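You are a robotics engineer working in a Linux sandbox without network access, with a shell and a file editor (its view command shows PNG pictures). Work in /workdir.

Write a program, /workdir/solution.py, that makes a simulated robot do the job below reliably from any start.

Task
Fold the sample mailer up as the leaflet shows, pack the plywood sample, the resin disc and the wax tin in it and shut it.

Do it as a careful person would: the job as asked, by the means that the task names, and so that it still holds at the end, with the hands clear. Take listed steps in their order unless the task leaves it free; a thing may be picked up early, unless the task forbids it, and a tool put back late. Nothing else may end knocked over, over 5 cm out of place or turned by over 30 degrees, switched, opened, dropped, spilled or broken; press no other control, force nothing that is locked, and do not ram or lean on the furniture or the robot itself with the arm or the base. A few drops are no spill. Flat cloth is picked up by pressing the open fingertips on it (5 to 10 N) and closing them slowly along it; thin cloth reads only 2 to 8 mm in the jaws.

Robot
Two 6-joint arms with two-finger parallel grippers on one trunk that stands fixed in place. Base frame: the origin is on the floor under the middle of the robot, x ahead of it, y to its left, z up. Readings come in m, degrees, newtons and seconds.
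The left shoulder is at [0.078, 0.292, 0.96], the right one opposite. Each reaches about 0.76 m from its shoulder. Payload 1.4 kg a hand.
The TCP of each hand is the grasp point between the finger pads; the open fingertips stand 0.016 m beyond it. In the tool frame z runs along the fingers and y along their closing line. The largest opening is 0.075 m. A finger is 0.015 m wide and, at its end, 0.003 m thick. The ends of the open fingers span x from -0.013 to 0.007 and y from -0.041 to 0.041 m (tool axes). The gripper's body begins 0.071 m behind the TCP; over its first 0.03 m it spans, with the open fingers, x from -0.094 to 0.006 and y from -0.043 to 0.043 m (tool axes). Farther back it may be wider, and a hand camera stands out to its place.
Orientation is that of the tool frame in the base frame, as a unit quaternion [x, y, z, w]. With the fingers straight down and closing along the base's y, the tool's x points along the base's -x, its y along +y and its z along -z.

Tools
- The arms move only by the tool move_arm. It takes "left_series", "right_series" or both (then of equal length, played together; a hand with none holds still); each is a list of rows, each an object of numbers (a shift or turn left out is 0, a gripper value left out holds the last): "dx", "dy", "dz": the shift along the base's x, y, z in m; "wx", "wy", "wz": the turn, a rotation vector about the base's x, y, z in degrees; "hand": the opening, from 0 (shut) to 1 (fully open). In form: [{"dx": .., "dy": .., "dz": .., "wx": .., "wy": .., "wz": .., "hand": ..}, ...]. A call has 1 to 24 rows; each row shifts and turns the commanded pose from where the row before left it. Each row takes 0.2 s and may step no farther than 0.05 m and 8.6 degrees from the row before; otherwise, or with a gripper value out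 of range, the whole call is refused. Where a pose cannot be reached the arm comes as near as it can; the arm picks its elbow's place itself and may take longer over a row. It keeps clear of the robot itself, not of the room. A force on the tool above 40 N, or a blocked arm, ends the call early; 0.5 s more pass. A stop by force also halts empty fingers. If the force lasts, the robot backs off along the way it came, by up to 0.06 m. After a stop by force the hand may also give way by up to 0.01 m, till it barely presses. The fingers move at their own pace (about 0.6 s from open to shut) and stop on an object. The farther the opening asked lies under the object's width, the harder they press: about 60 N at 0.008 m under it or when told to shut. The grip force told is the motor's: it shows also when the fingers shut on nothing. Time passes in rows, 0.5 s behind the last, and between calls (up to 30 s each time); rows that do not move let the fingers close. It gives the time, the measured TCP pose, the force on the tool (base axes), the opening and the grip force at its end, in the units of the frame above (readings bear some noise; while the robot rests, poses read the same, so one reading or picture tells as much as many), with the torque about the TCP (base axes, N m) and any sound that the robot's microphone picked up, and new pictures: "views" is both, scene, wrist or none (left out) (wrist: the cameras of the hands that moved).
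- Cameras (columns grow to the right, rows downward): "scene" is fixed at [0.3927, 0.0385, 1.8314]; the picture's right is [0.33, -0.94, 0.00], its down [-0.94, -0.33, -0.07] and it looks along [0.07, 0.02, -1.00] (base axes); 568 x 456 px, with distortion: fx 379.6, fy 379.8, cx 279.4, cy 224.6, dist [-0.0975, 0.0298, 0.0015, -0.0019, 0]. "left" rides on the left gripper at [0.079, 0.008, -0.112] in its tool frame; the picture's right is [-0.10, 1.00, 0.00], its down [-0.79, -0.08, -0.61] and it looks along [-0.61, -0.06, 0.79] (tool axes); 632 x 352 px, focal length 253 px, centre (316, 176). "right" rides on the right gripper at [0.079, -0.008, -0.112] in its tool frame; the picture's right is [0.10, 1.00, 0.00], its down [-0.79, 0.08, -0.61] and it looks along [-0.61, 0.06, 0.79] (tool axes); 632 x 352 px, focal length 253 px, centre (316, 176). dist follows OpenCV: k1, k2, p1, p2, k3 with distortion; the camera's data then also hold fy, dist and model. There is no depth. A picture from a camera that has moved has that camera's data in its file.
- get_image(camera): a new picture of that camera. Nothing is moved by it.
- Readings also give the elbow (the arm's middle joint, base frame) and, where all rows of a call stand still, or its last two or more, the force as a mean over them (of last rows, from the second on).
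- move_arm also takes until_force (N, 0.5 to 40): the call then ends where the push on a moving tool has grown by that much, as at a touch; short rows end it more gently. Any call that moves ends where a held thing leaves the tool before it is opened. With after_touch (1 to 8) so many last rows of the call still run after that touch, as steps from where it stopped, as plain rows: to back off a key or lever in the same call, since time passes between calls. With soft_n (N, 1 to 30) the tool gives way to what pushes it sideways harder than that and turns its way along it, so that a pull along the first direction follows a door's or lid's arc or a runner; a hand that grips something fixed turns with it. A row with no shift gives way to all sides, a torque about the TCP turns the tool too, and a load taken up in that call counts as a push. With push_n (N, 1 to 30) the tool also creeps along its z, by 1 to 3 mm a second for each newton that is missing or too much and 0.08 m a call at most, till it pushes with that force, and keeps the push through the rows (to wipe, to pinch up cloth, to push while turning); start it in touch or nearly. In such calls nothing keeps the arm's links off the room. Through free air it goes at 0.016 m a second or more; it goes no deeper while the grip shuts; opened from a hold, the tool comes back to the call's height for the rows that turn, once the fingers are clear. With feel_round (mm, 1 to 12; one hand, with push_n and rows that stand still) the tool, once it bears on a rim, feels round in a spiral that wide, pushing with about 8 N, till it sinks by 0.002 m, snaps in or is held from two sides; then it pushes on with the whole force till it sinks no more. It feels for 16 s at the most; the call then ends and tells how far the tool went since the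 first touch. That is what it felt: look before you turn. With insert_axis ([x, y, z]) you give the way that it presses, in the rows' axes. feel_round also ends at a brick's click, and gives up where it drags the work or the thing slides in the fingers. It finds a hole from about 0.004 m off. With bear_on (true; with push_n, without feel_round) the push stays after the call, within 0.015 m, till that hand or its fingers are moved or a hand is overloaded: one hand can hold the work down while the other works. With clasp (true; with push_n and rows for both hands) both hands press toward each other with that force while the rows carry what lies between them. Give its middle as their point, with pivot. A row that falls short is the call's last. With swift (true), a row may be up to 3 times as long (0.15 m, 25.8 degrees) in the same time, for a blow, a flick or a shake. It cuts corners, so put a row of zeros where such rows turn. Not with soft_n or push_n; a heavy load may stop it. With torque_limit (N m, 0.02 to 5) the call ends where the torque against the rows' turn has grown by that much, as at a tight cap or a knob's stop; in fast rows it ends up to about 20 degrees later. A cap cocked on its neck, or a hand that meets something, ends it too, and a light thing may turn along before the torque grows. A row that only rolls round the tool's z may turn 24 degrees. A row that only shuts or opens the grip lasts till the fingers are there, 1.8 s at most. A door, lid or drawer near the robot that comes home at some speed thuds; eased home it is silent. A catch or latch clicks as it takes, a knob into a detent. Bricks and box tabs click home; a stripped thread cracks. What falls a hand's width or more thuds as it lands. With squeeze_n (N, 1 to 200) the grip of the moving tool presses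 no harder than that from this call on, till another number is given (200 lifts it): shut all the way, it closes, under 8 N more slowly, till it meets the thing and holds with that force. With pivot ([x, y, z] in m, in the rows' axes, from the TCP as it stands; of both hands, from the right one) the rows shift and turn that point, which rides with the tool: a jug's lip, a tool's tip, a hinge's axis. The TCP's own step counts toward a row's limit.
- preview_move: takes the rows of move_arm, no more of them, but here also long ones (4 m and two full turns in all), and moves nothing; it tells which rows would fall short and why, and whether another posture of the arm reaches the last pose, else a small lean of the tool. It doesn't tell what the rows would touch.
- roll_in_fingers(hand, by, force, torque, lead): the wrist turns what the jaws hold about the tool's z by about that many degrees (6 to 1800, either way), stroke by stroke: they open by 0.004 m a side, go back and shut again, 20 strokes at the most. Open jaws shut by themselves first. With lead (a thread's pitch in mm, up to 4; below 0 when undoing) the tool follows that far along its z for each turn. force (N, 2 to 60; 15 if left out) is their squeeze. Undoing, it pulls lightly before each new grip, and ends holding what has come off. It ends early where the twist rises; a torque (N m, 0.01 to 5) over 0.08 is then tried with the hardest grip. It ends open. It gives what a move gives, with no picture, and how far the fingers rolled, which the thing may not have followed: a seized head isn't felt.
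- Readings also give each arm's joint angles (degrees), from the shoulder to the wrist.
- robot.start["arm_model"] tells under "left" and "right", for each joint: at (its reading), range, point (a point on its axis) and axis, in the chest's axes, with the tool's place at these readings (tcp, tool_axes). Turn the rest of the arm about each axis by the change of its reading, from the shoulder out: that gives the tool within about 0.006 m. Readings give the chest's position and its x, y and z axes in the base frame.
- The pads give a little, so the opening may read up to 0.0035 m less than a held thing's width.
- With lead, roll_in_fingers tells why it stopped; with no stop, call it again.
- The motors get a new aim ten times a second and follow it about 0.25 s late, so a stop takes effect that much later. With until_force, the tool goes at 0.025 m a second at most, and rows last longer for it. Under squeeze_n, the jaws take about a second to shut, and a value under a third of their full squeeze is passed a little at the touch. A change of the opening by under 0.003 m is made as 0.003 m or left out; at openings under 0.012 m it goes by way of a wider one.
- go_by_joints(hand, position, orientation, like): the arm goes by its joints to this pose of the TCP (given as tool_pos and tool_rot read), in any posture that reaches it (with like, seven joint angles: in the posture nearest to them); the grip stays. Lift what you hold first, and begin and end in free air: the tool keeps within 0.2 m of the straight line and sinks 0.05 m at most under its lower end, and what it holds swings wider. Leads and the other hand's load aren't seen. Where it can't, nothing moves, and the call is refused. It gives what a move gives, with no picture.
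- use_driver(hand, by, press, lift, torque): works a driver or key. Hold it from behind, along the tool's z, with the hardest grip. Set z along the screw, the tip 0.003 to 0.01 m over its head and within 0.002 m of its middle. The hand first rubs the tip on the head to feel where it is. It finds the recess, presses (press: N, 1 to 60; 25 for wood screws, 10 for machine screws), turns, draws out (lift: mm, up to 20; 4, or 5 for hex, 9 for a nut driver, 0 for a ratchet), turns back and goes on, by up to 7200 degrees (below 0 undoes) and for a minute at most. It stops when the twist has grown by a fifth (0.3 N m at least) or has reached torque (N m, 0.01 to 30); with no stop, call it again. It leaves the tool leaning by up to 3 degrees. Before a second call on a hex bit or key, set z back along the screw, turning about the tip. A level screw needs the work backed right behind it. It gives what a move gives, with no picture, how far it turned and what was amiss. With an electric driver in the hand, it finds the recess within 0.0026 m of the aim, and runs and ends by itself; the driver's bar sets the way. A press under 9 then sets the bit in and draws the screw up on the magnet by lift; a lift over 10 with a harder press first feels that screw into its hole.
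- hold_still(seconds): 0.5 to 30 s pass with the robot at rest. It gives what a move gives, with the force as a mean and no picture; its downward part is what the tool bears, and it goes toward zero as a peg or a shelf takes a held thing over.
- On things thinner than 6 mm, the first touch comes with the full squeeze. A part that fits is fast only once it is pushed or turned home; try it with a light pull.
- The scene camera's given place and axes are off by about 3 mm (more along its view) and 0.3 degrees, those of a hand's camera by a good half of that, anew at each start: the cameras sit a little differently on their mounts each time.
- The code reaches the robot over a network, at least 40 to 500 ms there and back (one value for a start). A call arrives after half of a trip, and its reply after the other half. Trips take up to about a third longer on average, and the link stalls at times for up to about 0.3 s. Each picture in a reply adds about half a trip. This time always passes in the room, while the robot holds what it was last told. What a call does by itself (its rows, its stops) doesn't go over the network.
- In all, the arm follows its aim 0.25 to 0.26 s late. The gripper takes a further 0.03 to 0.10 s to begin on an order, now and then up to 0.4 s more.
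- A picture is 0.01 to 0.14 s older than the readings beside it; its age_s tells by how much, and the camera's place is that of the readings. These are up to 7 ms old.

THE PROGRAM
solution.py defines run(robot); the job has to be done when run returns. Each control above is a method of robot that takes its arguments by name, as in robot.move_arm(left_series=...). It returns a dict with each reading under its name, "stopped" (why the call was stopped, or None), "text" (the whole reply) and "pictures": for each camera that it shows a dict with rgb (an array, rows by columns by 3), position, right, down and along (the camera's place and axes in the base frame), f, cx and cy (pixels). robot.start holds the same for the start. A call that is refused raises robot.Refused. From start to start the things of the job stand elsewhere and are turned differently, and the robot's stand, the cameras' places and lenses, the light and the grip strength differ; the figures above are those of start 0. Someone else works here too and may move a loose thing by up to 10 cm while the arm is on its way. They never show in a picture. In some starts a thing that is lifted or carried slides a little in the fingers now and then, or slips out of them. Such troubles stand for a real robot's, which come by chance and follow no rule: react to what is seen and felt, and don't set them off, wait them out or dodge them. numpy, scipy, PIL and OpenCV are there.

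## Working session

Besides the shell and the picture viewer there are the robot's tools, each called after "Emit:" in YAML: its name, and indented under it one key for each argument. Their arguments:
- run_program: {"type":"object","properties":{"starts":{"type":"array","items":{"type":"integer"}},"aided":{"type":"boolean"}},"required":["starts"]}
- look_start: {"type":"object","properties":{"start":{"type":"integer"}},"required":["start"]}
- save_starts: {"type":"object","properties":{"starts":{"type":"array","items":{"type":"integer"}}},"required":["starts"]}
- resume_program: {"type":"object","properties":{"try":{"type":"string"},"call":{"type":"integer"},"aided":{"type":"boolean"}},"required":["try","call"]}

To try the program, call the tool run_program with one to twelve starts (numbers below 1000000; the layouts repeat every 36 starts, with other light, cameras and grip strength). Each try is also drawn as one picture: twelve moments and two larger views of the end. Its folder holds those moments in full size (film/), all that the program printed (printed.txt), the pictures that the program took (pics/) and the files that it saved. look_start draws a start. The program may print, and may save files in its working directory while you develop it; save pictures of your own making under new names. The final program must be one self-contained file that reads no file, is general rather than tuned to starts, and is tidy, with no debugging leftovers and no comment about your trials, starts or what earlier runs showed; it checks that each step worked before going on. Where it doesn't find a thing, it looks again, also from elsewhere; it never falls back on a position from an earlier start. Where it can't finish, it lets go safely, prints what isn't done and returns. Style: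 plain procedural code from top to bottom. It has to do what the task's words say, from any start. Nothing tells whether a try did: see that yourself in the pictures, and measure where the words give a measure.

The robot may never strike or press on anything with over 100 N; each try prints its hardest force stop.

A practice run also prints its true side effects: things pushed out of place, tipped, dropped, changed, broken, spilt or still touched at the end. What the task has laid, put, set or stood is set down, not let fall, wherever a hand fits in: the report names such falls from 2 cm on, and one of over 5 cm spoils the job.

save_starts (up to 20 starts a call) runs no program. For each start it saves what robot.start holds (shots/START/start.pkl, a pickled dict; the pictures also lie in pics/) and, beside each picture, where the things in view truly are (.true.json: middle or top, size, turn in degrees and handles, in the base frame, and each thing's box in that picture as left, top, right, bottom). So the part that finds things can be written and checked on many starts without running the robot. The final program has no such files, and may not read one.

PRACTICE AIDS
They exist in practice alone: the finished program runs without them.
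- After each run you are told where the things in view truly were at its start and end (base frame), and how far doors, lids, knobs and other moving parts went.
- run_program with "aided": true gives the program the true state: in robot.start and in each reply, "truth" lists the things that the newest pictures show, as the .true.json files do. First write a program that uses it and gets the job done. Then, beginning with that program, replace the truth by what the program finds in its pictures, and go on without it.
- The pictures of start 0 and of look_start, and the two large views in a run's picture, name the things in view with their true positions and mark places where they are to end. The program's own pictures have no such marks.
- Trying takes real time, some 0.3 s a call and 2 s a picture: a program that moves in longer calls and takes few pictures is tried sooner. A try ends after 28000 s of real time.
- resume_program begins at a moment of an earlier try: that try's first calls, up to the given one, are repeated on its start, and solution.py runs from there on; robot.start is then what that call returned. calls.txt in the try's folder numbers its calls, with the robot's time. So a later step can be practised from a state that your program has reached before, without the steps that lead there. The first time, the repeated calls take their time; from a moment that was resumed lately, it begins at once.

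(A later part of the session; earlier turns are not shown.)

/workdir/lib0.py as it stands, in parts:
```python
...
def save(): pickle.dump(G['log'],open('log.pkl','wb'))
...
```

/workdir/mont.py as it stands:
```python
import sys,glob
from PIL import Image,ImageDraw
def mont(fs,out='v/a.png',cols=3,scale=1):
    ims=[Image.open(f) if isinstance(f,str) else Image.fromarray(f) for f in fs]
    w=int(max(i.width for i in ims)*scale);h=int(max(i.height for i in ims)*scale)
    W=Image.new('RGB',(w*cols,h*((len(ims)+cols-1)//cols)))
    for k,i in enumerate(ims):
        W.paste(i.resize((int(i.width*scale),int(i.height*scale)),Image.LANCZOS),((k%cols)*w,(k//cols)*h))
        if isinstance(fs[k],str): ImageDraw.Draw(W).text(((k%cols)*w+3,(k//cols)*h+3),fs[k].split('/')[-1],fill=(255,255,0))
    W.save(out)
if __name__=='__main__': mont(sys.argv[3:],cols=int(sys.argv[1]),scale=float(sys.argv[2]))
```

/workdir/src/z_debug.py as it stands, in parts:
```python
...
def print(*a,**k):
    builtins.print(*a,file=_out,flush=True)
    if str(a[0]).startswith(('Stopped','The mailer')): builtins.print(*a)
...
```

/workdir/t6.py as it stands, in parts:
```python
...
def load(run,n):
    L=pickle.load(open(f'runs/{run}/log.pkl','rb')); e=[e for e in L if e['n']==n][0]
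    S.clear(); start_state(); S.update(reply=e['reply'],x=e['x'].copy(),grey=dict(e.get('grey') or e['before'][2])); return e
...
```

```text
truly, at the start (base frame, m): sample mailer middle [0.384, 0.075, 0.741], turned -79.0 degrees; plywood sample middle [0.401, -0.325, 0.749], turned -78.0 degrees; sample mailer inside top [0.388, 0.076, 0.743], turned -79.0 degrees; resin disc middle [0.643, -0.057, 0.748], turned -41.0 degrees; wax tin middle [0.464, 0.295, 0.749], turned -100.0 degrees; sample mailer left outer wall middle [0.359, 0.2, 0.741], turned to -0.0 degrees (shut 90.0, open 0.0); sample mailer left wall top middle [0.352, 0.232, 0.741], turned to -0.0 degrees (shut 90.0, open 0.0); sample mailer left front ear middle [0.289, 0.173, 0.741], turned to -0.0 degrees (shut 90.0, open 0.0); sample mailer left back ear middle [0.434, 0.203, 0.741], turned to 0.0 degrees (shut 90.0, open 0.0); sample mailer left inner wall middle [0.346, 0.263, 0.741], turned to -0.0 degrees (shut 90.0, open 0.0); sample mailer front wall middle [0.31, 0.06, 0.741], turned to 0.0 degrees (shut 90.0, open 0.0); sample mailer back wall middle [0.458, 0.09, 0.741], turned to -0.0 degrees (shut 90.0, open 0.0); sample mailer right front ear middle [0.335, -0.052, 0.741], turned to -0.0 degrees (shut 90.0, open 0.0); sample mailer left lid wing middle [0.509, 0.21, 0.741], turned to 0.0 degrees (shut 90.0, open 0.0); sample mailer lid middle [0.531, 0.105, 0.741], turned to -0.0 degrees (shut 90.0, open 0.0); sample mailer right outer wall middle [0.41, -0.05, 0.741], turned to -0.0 degrees (shut 90.0, open 0.0)
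truly, at the end (base frame, m): sample mailer middle [0.408, 0.007, 0.741], turned -87.0 degrees; sample mailer right wall top middle [0.413, -0.088, 0.799], turned to 94.3 degrees (shut 90.0, open 0.0); sample mailer left wall top middle [0.404, 0.102, 0.799], turned to 92.6 degrees (shut 90.0, open 0.0); sample mailer right outer wall middle [0.413, -0.092, 0.771], turned to 89.5 degrees (shut 90.0, open 0.0); sample mailer left outer wall middle [0.404, 0.105, 0.771], turned to 89.5 degrees (shut 90.0, open 0.0); sample mailer right inner wall middle [0.413, -0.084, 0.771], turned to 84.9 degrees (shut 90.0, open 0.0); sample mailer left inner wall middle [0.404, 0.098, 0.771], turned to 86.7 degrees (shut 90.0, open 0.0); sample mailer left lid wing middle [0.406, 0.092, 0.777], turned to 94.2 degrees (shut 90.0, open 0.0); sample mailer front wall middle [0.361, 0.005, 0.77], turned to 89.1 degrees (shut 90.0, open 0.0); sample mailer lid middle [0.408, 0.007, 0.797], turned to 91.3 degrees (shut 90.0, open 0.0); sample mailer tuck flap middle [0.364, 0.005, 0.77], turned to 88.2 degrees (shut 90.0, open 0.0)
truly, parts that move: sample mailer left outer wall turns from 90 (shut) to 0 (open) degrees: -0 at the start, -0.1 to 90.4 on the way, 89.5 at the end; sample mailer left wall top turns from 90 (shut) to 0 (open) degrees: -0 at the start, -0 to 154.7 on the way, 92.6 at the end; sample mailer left front ear turns from 90 (shut) to 0 (open) degrees: -0 at the start, -10.8 to 161.4 on the way, 89.4 at the end; sample mailer left back ear turns from 90 (shut) to 0 (open) degrees: 0 at the start, -1.1 to 144 on the way, 89.4 at the end; sample mailer left inner wall turns from 90 (shut) to 0 (open) degrees: -0 at the start, -1.6 to 112.2 on the way, 86.7 at the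 end; sample mailer front wall turns from 90 (shut) to 0 (open) degrees: 0 at the start, 0 to 140 on the way, 89.1 at the end; sample mailer back wall turns from 90 (shut) to 0 (open) degrees: -0 at the start, -0.2 to 91.4 on the way, 91.3 at the end; sample mailer right front ear turns from 90 (shut) to 0 (open) degrees: -0 at the start, -10.8 to 159.7 on the way, 89.4 at the end
The mailer is folded, packed and shut.

start 1022: the program ran to its end; ended at 835 s after 783 calls; force stops 0; side effects: none; picture: runs/074_start1022/film.png
truly, at the start (base frame, m): sample mailer middle [0.392, 0.032, 0.741], turned -15.0 degrees; plywood sample middle [0.258, -0.121, 0.749], turned 162.0 degrees; sample mailer inside top [0.393, 0.035, 0.743], turned -15.0 degrees; resin disc middle [0.347, -0.128, 0.748], turned -135.0 degrees; wax tin middle [0.319, 0.36, 0.749], turned -34.0 degrees; sample mailer left lid wing middle [0.326, 0.203, 0.741], turned to 0.0 degrees (shut 90.0, open 0.0); sample mailer left back ear middle [0.3, 0.133, 0.741], turned to 0.0 degrees (shut 90.0, open 0.0); sample mailer left wall top middle [0.237, 0.073, 0.741], turned to -0.0 degrees (shut 90.0, open 0.0); sample mailer left outer wall middle [0.268, 0.065, 0.741], turned to -0.0 degrees (shut 90.0, open 0.0); sample mailer left inner wall middle [0.207, 0.081, 0.741], turned to -0.0 degrees (shut 90.0, open 0.0); sample mailer lid middle [0.43, 0.176, 0.741], turned to -0.0 degrees (shut 90.0, open 0.0); sample mailer back wall middle [0.411, 0.105, 0.741], turned to -0.0 degrees (shut 90.0, open 0.0); sample mailer tuck flap middle [0.449, 0.244, 0.741], turned to -0.0 degrees (shut 90.0, open 0.0); sample mailer left front ear middle [0.261, -0.01, 0.741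], turned to -0.0 degrees (shut 90.0, open 0.0); sample mailer front wall middle [0.372, -0.041, 0.741], turned to 0.0 degrees (shut 90.0, open 0.0); sample mailer right lid wing middle [0.534, 0.148, 0.741], turned to 0.0 degrees (shut 90.0, open 0.0)
truly, at the end (base frame, m): sample mailer left wall top middle [0.432, 0.092, 0.799], turned to 94.5 degrees (shut 90.0, open 0.0); sample mailer left outer wall middle [0.432, 0.095, 0.771], turned to 89.5 degrees (shut 90.0, open 0.0); sample mailer right wall top middle [0.42, -0.098, 0.799], turned to 94.7 degrees (shut 90.0, open 0.0); sample mailer left inner wall middle [0.432, 0.088, 0.771], turned to 84.8 degrees (shut 90.0, open 0.0); sample mailer left lid wing middle [0.433, 0.083, 0.776], turned to 92.8 degrees (shut 90.0, open 0.0); sample mailer right outer wall middle [0.42, -0.102, 0.771], turned to 89.5 degrees (shut 90.0, open 0.0); sample mailer right inner wall middle [0.421, -0.094, 0.771], turned to 84.5 degrees (shut 90.0, open 0.0); sample mailer right lid wing middle [0.423, -0.089, 0.776], turned to 93.3 degrees (shut 90.0, open 0.0); sample mailer front wall middle [0.379, 0.0, 0.77], turned to 89.1 degrees (shut 90.0, open 0.0); sample mailer tuck flap middle [0.382, -0.001, 0.769], turned to 88.1 degrees (shut 90.0, open 0.0); sample mailer lid middle [0.426, -0.003, 0.797], turned to 91.5 degrees (shut 90.0, open 0.0)
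truly, parts that move: sample mailer left lid wing turns from 90 (shut) to 0 (open) degrees: 0 at the start, 0 to 162.1 on the way, 92.8 at the end; sample mailer left back ear turns from 90 (shut) to 0 (open) degrees: 0 at the start, -1 to 147.4 on the way, 89.4 at the end; sample mailer left wall top turns from 90 (shut) to 0 (open) degrees: -0 at the start, -0 to 156.8 on the way, 94.5 at the end; sample mailer left outer wall turns from 90 (shut) to 0 (open) degrees: -0 at the start, -0.1 to 90.8 on the way, 89.5 at the end; sample mailer left inner wall turns from 90 (shut) to 0 (open) degrees: -0 at the start, -0.7 to 111.9 on the way, 84.8 at the end; sample mailer lid turns from 90 (shut) to 0 (open) degrees: -0 at the start, -11.2 to 91.5 on the way, 91.5 at the end; sample mailer back wall turns from 90 (shut) to 0 (open) degrees: -0 at the start, -0.6 to 91.4 on the way, 91.3 at the end; sample mailer tuck flap turns from 90 (shut) to 0 (open) degrees: -0 at the start, -2.7 to 136.1 on the way, 88.1 at the end
The mailer is folded, packed and shut.

start 1023: the program ran to its end; ended at 920 s after 759 calls; force stops 0; side effects: none; picture: runs/074_start1023/film.png
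truly, at the start (base frame, m): sample mailer middle [0.393, 0.075, 0.741], turned -89.0 degrees; plywood sample middle [0.452, -0.227, 0.749], turned -45.0 degrees; sample mailer inside top [0.397, 0.075, 0.743], turned -89.0 degrees; resin disc middle [0.531, -0.104, 0.748], turned 92.0 degrees; wax tin middle [0.273, 0.337, 0.749], turned 83.0 degrees; sample mailer left front ear middle [0.318, 0.189, 0.741], turned to -0.0 degrees (shut 90.0, open 0.0); sample mailer front wall middle [0.318, 0.074, 0.741], turned to 0.0 degrees (shut 90.0, open 0.0); sample mailer left outer wall middle [0.392, 0.202, 0.741], turned to -0.0 degrees (shut 90.0, open 0.0); sample mailer left wall top middle [0.392, 0.235, 0.741], turned to -0.0 degrees (shut 90.0, open 0.0); sample mailer left inner wall middle [0.391, 0.266, 0.741], turned to -0.0 degrees (shut 90.0, open 0.0); sample mailer left back ear middle [0.466, 0.191, 0.741], turned to 0.0 degrees (shut 90.0, open 0.0); sample mailer back wall middle [0.469, 0.076, 0.741], turned to -0.0 degrees (shut 90.0, open 0.0); sample mailer right front ear middle [0.32, -0.041, 0.741], turned to -0.0 degrees (shut 90.0, open 0.0); sample mailer right outer wall middle [0.394, -0.053, 0.741], turned to -0.0 degrees (shut 90.0, open 0.0); sample mailer right wall top middle [0.395, -0.085, 0.741], turned to -0.0 degrees (shut 90.0, open 0.0); sample mailer right back ear middle [0.468, -0.039, 0.741], turned to 0.0 degrees (shut 90.0, open 0.0)
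truly, at the end (base frame, m): sample mailer left wall top middle [0.424, 0.115, 0.799], turned to 94.6 degrees (shut 90.0, open 0.0); sample mailer left outer wall middle [0.425, 0.118, 0.771], turned to 89.5 degrees (shut 90.0, open 0.0); sample mailer left inner wall middle [0.424, 0.111, 0.771], turned to 84.7 degrees (shut 90.0, open 0.0); sample mailer left lid wing middle [0.425, 0.106, 0.776], turned to 92.3 degrees (shut 90.0, open 0.0); sample mailer right wall top middle [0.406, -0.075, 0.799], turned to 94.8 degrees (shut 90.0, open 0.0); sample mailer right outer wall middle [0.406, -0.078, 0.771], turned to 89.5 degrees (shut 90.0, open 0.0); sample mailer right inner wall middle [0.407, -0.071, 0.771], turned to 84.4 degrees (shut 90.0, open 0.0); sample mailer right lid wing middle [0.409, -0.065, 0.776], turned to 94.2 degrees (shut 90.0, open 0.0); sample mailer front wall middle [0.368, 0.024, 0.77], turned to 89.1 degrees (shut 90.0, open 0.0); sample mailer lid middle [0.415, 0.02, 0.797], turned to 91.5 degrees (shut 90.0, open 0.0); sample mailer back wall middle [0.461, 0.016, 0.771], turned to 91.3 degrees (shut 90.0, open 0.0)
truly, parts that move: sample mailer left front ear turns from 90 (shut) to 0 (open) degrees: -0 at the start, -14 to 157.2 on the way, 89.4 at the end; sample mailer front wall turns from 90 (shut) to 0 (open) degrees: 0 at the start, -0.1 to 141.5 on the way, 89.1 at the end; sample mailer left outer wall turns from 90 (shut) to 0 (open) degrees: -0 at the start, -0.1 to 90.4 on the way, 89.5 at the end; sample mailer left wall top turns from 90 (shut) to 0 (open) degrees: -0 at the start, -0 to 154 on the way, 94.6 at the end; sample mailer left inner wall turns from 90 (shut) to 0 (open) degrees: -0 at the start,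 -1.6 to 111.9 on the way, 84.7 at the end; sample mailer left back ear turns from 90 (shut) to 0 (open) degrees: 0 at the start, -1.1 to 143.7 on the way, 89.4 at the end; sample mailer back wall turns from 90 (shut) to 0 (open) degrees: -0 at the start, -0.6 to 91.4 on the way, 91.3 at the end; sample mailer right front ear turns from 90 (shut) to 0 (open) degrees: -0 at the start, -14 to 161.5 on the way, 89.4 at the end
The mailer is folded, packed and shut.
```

```bash
cd /workdir; rm -rf src_v074; cp -r src src_v074; ls runs/074_start1010/pics | head -30; cat runs/074_start1010/calls.txt | head -8 | cut -c1-200; grep -n -i "stop\|force" runs/074_start1013/calls.txt runs/074_start1019/calls.txt | grep -v "squeeze" | cut -c1-250 | head
```

```text
000_left.json
000_left.png
000_right.json
000_right.png
000_scene.json
000_scene.png
002_scene.json
002_scene.png
003_left.json
003_left.png
004_right.json
004_right.png
006_scene.json
006_scene.png
007_left.json
007_left.png
008_right.json
008_right.png
010_scene.json
010_scene.png
011_left.json
011_left.png
012_right.json
012_right.png
014_scene.json
014_scene.png
015_left.json
015_left.png
016_right.json
016_right.png
1 3.6 s move_arm
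2 3.6 s get_image
3 3.8 s get_image
4 3.9 s get_image
5 6.3 s move_arm
6 6.4 s get_image
7 6.5 s get_image
8 6.6 s get_image
```

Emit:
save_starts:
  starts: [1010]

```text
shots/1010: start.pkl, pics/000_scene.true.json, pics/000_right.true.json, pics/000_left.true.json
```

```bash
cd /workdir && python3 -c "
from PIL import Image
a=[Image.open('runs/074_start1010/pics/'+n) for n in ('002_scene.png','003_left.png','004_right.png')]
im=Image.new('RGB',(568+632,704)); im.paste(a[0],(0,0)); im.paste(a[1],(568,0)); im.paste(a[2],(568,352)); im.save('v/a.png')"; cat dev.py util.py | head -40; cat runs/074_start1010/pics/002_scene.json | cut -c1-600; cat t4.py | head -30
```

```text
import glob,pickle,sys,os,time
from PIL import Image
exec(''.join(open(f).read() for f in sorted(glob.glob('/workdir/src/[a-y]_*.py'))))
np.set_printoptions(precision=1,suppress=True,linewidth=220)
from mont import mont
import util
from fit0 import true_pose
def overlay(name,pic,k=1):
    cam=camera(name,pic); im=pic['rgb'].copy(); m=robot_mask(name,cam); im[m]=im[m]*0.7+np.array([0,0,50])
    im=cv2.resize(im,None,fx=k,fy=k,interpolation=cv2.INTER_CUBIC)
    for u in outline(cam)[1]: cv2.circle(im,tuple(np.round((u+.5)*k-.5).astype(int)),1,(0,255,255),-1)
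    return im
import json,pickle,numpy as np,cv2
from PIL import Image
def truth(s):
    T={}
    for c in ['scene','left','right']:
        for t in json.load(open(f'shots/{s}/pics/000_{c}.true.json'))['things']: T[t['name']]=t
    return T
def start(s): return pickle.load(open(f'shots/{s}/start.pkl','rb'))
def project(cam,P):
    P=np.asarray(P,float); d=P-np.array(cam['position'])
    z=d@np.array(cam['along']); x=d@np.array(cam['right'])/z; y=d@np.array(cam['down'])/z
    if cam.get('dist') is not None:
        k1,k2,p1,p2,k3=cam['dist']; r2=x*x+y*y; g=1+k1*r2+k2*r2**2+k3*r2**3
        x,y=x*g+2*p1*x*y+p2*(r2+2*x*x),y*g+p1*(r2+2*y*y)+2*p2*x*y
    return np.stack([cam['f']*x+cam['cx'],cam.get('fy',cam['f'])*y+cam['cy']],-1)
def rect(cam,c,yaw,xr,yr,res,z=0.743):
    xs=np.arange(xr[0],xr[1],res); ys=np.arange(yr[1],yr[0],-res)
    X,Y=np.meshgrid(xs,ys); a=np.radians(yaw)
    P=np.stack([c[0]+X*np.cos(a)-Y*np.sin(a),c[1]+X*np.sin(a)+Y*np.cos(a),np.full_like(X,z)],-1)
    uv=project(cam,P).astype(np.float32)
    return cv2.remap(cam['rgb'],uv[...,0],uv[...,1],cv2.INTER_CUBIC)
{"position": [-0.8227, -1.2088, 2.3209], "right": [0.6952, -0.7188, 0.0], "down": [-0.4556, -0.4406, -0.7735], "along": [0.556, 0.5377, -0.6338], "f": 557.0, "cx": 279.4, "cy": 224.6, "fy": 557.3, "dist": [-0.0975, 0.0298, 0.0015, -0.0019, 0], "model": "radial", "age_s": 0.087}
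exec(open('dev.py').read())
import warnings; warnings.simplefilter('ignore')
ims=[]
for s in range(36):
    st=util.start(s); TT=util.truth(s); S.clear(); start_state(); S.update(reply=st); S['x'][:2]=400,50
    t0=time.time(); pic=st['pictures']['scene']; v=view_of('scene',pic)
    e=find_table_edge([v]); S['edge']=e; sc=find_mailer(v); c,yaw=true_pose(TT); g=S['x'][POSE].copy()
    sh=use_picture('scene',pic); L=find_leaflet(v)
    err=lambda p:np.r_[p[:2]-c*1000,wrap(p[2]-yaw)]
    mid=L[:,abs(YS)<100].any(1)
    txt=f"{s} edge {e:.0f} leaf {XS[L.any(1)].min() if L.any() else 0:.0f}/{XS[mid].min() if mid.any() else 0:.0f} blank {sc:.2f} {err(g)} {sh:.2f} {err(S['x'][POSE])}"
    for n in SIZE:
        q,p=find_item(n,v); t=TT.get(n)
        d=np.hypot(*(p[:2]-np.array(t['centre'][:2])*1000))
        txt+=f" | {n[:3]} {q:.2f} {d:.0f}"+(f" {wrap(2*(p[2]-t['yaw']))/2:.0f}" if n==PLY else '')
    print(txt,f'{time.time()-t0:.1f}s',flush=True)
    im=np.nan_to_num(np.exp(from_above(v,XS,YS))).clip(0,255).astype(np.uint8); im[L>0,2]//=2; im[int(e/CELL)]=255,0,0
    ims.append(cv2.resize(im[::-1,::-1],None,fx=.7,fy=.7))
Image.fromarray(np.vstack([np.hstack(ims[i:i+6]) for i in range(0,36,6)])).save('v/a.png')
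```

View /workdir/v/a.png

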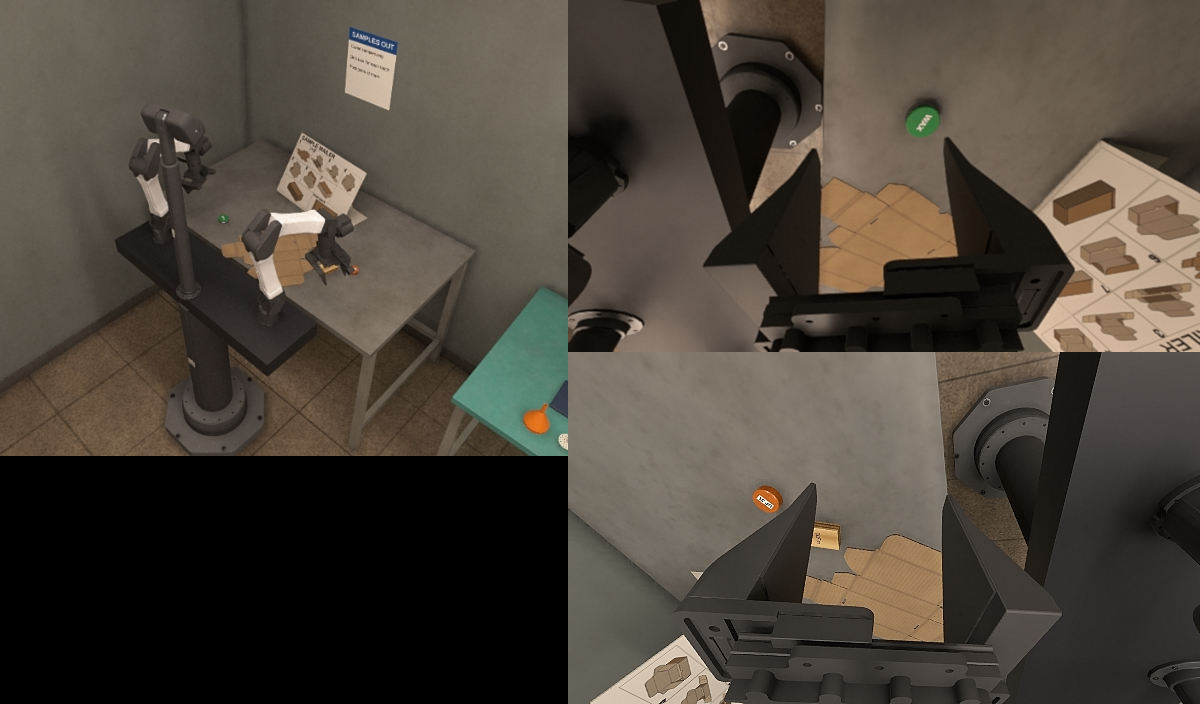

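```bash
cd /workdir && cat > t19.py <<'E'
import glob,json,re,numpy as np,sys
rows={}
for f in glob.glob('shots/*/pics/000_scene.json')+glob.glob('runs/*/pics/000_scene.json'):
    s=int(re.search(r'(?:shots/|start)(\d+)',f).group(1)); c=json.load(open(f)); rows[s]=c
far=[s for s,c in rows.items() if c['along'][2]>-0.93]
print(len(rows),'starts;',len(far),'slanted')
P=np.array([[*c['position'],c['f'],c['along'][2]] for s,c in rows.items() if s not in far]); print('others min',P.min(0),'max',P.max(0))
for s in sorted(far): c=rows[s]; print(s,s%36,c['position'],c['along'],c['f'])
E
python3 t19.py
```

```text
82 starts; 22 slanted
others min [ 1.7500e-02 -3.8290e-01  1.6678e+00  3.1490e+02 -9.9760e-01] max [ 3.9740e-01  2.9140e-01  2.1747e+00  5.5700e+02 -9.3180e-01]
1 1 [0.1933, -0.0494, 1.6575] [0.3323, 0.1583, -0.9298] 505.3
2 2 [0.0757, 0.6858, 1.4003] [0.4223, -0.6496, -0.6322] 548.4
15 15 [0.0181, -0.2451, 2.0622] [0.3356, 0.2628, -0.9046] 557.0
23 23 [-0.4535, -1.1928, 1.7893] [0.4404, 0.7214, -0.5344] 557.0
24 24 [0.0729, -0.0921, 1.8468] [0.3479, 0.1955, -0.9169] 557.0
27 27 [-0.0176, -0.1728, 1.7806] [0.3574, 0.1615, -0.9199] 557.0
31 31 [0.1076, 0.697, 1.4728] [0.428, -0.5751, -0.6971] 532.6
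33 33 [0.0559, -0.2575, 2.0739] [0.3064, 0.2725, -0.9121] 557.0
38 2 [0.1714, -0.267, 1.8129] [0.2969, 0.2803, -0.9128] 520.9
40 4 [0.347, -1.2793, 1.1355] [0.063, 0.9791, -0.1931] 557.0
45 9 [0.2264, -0.1485, 1.7461] [0.206, 0.3154, -0.9263] 469.2
53 17 [0.2529, -0.4958, 1.6844] [0.2283, 0.573, -0.7871] 501.9
57 21 [0.0538, -0.1967, 1.8943] [0.2299, 0.3582, -0.9049] 523.5
69 33 [0.1331, -0.287, 2.0871] [0.2498, 0.2806, -0.9268] 557.0
89 17 [0.1297, -0.5263, 1.609] [0.273, 0.5211, -0.8086] 414.3
91 19 [0.0379, 0.6284, 1.4418] [0.4807, -0.5689, -0.6673] 544.0
93 21 [0.0386, -0.1339, 1.8801] [0.2628, 0.3308, -0.9064] 496.7
99 27 [-0.0085, -0.162, 1.7852] [0.3799, 0.1671, -0.9098] 557.0
1009 1 [0.3418, 0.6828, 1.5038] [0.1101, -0.6509, -0.7512] 475.8
1010 2 [-0.8227, -1.2088, 2.3209] [0.556, 0.5377, -0.6338] 557.0
1013 5 [0.2392, 0.6318, 1.3846] [0.2806, -0.7331, -0.6195] 466.0
1022 14 [0.2171, -0.6061, 1.6411] [0.2202, 0.6659, -0.7128] 557.0
```

```bash
cd /workdir && ls && wc -l src/*.py
```

```text
__pycache__
build.sh
chk.py
d1.py
d10.py
d11.py
d12.py
d13.py
d14.py
d15.py
d16.py
d17.py
d2.py
d20.py
d21.py
d22.py
d23.py
d24.py
d25.py
d26.py
d27.py
d28.py
d3.py
d4.py
d5.py
d6.py
d7.py
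d8.py
d9.py
dev.py
exp.py
exp2.py
exp_close.py
f.sh
final.py
fit0.py
fit1.py
geo.py
k1.py
k2.py
k3.py
k4.py
k5.py
k6.py
k7.py
k8.py
k9.py
lib0.py
mock.py
mont.py
opt.py
pics
runs
shots
slide_draft.py
solution.py
src
src_v060
src_v065
src_v067
src_v069
src_v070
src_v072
src_v073
src_v074
start0
t1.py
t10.py
t11.py
t12.py
t13.py
t14.py
t15.py
t16.py
t17.py
t18.py
t19.py
t2.py
t3.py
t4.py
t5.py
t6.py
t7.py
t8.py
t9.py
top.py
util.py
v
   167 src/a_model.py
   391 src/b_see.py
   190 src/c_move.py
   160 src/d_find.py
   353 src/e_arrange.py
   489 src/f_fold.py
   109 src/g_pack.py
   159 src/h_shut.py
    78 src/y_main.py
   106 src/z_debug.py
  2202 total
```

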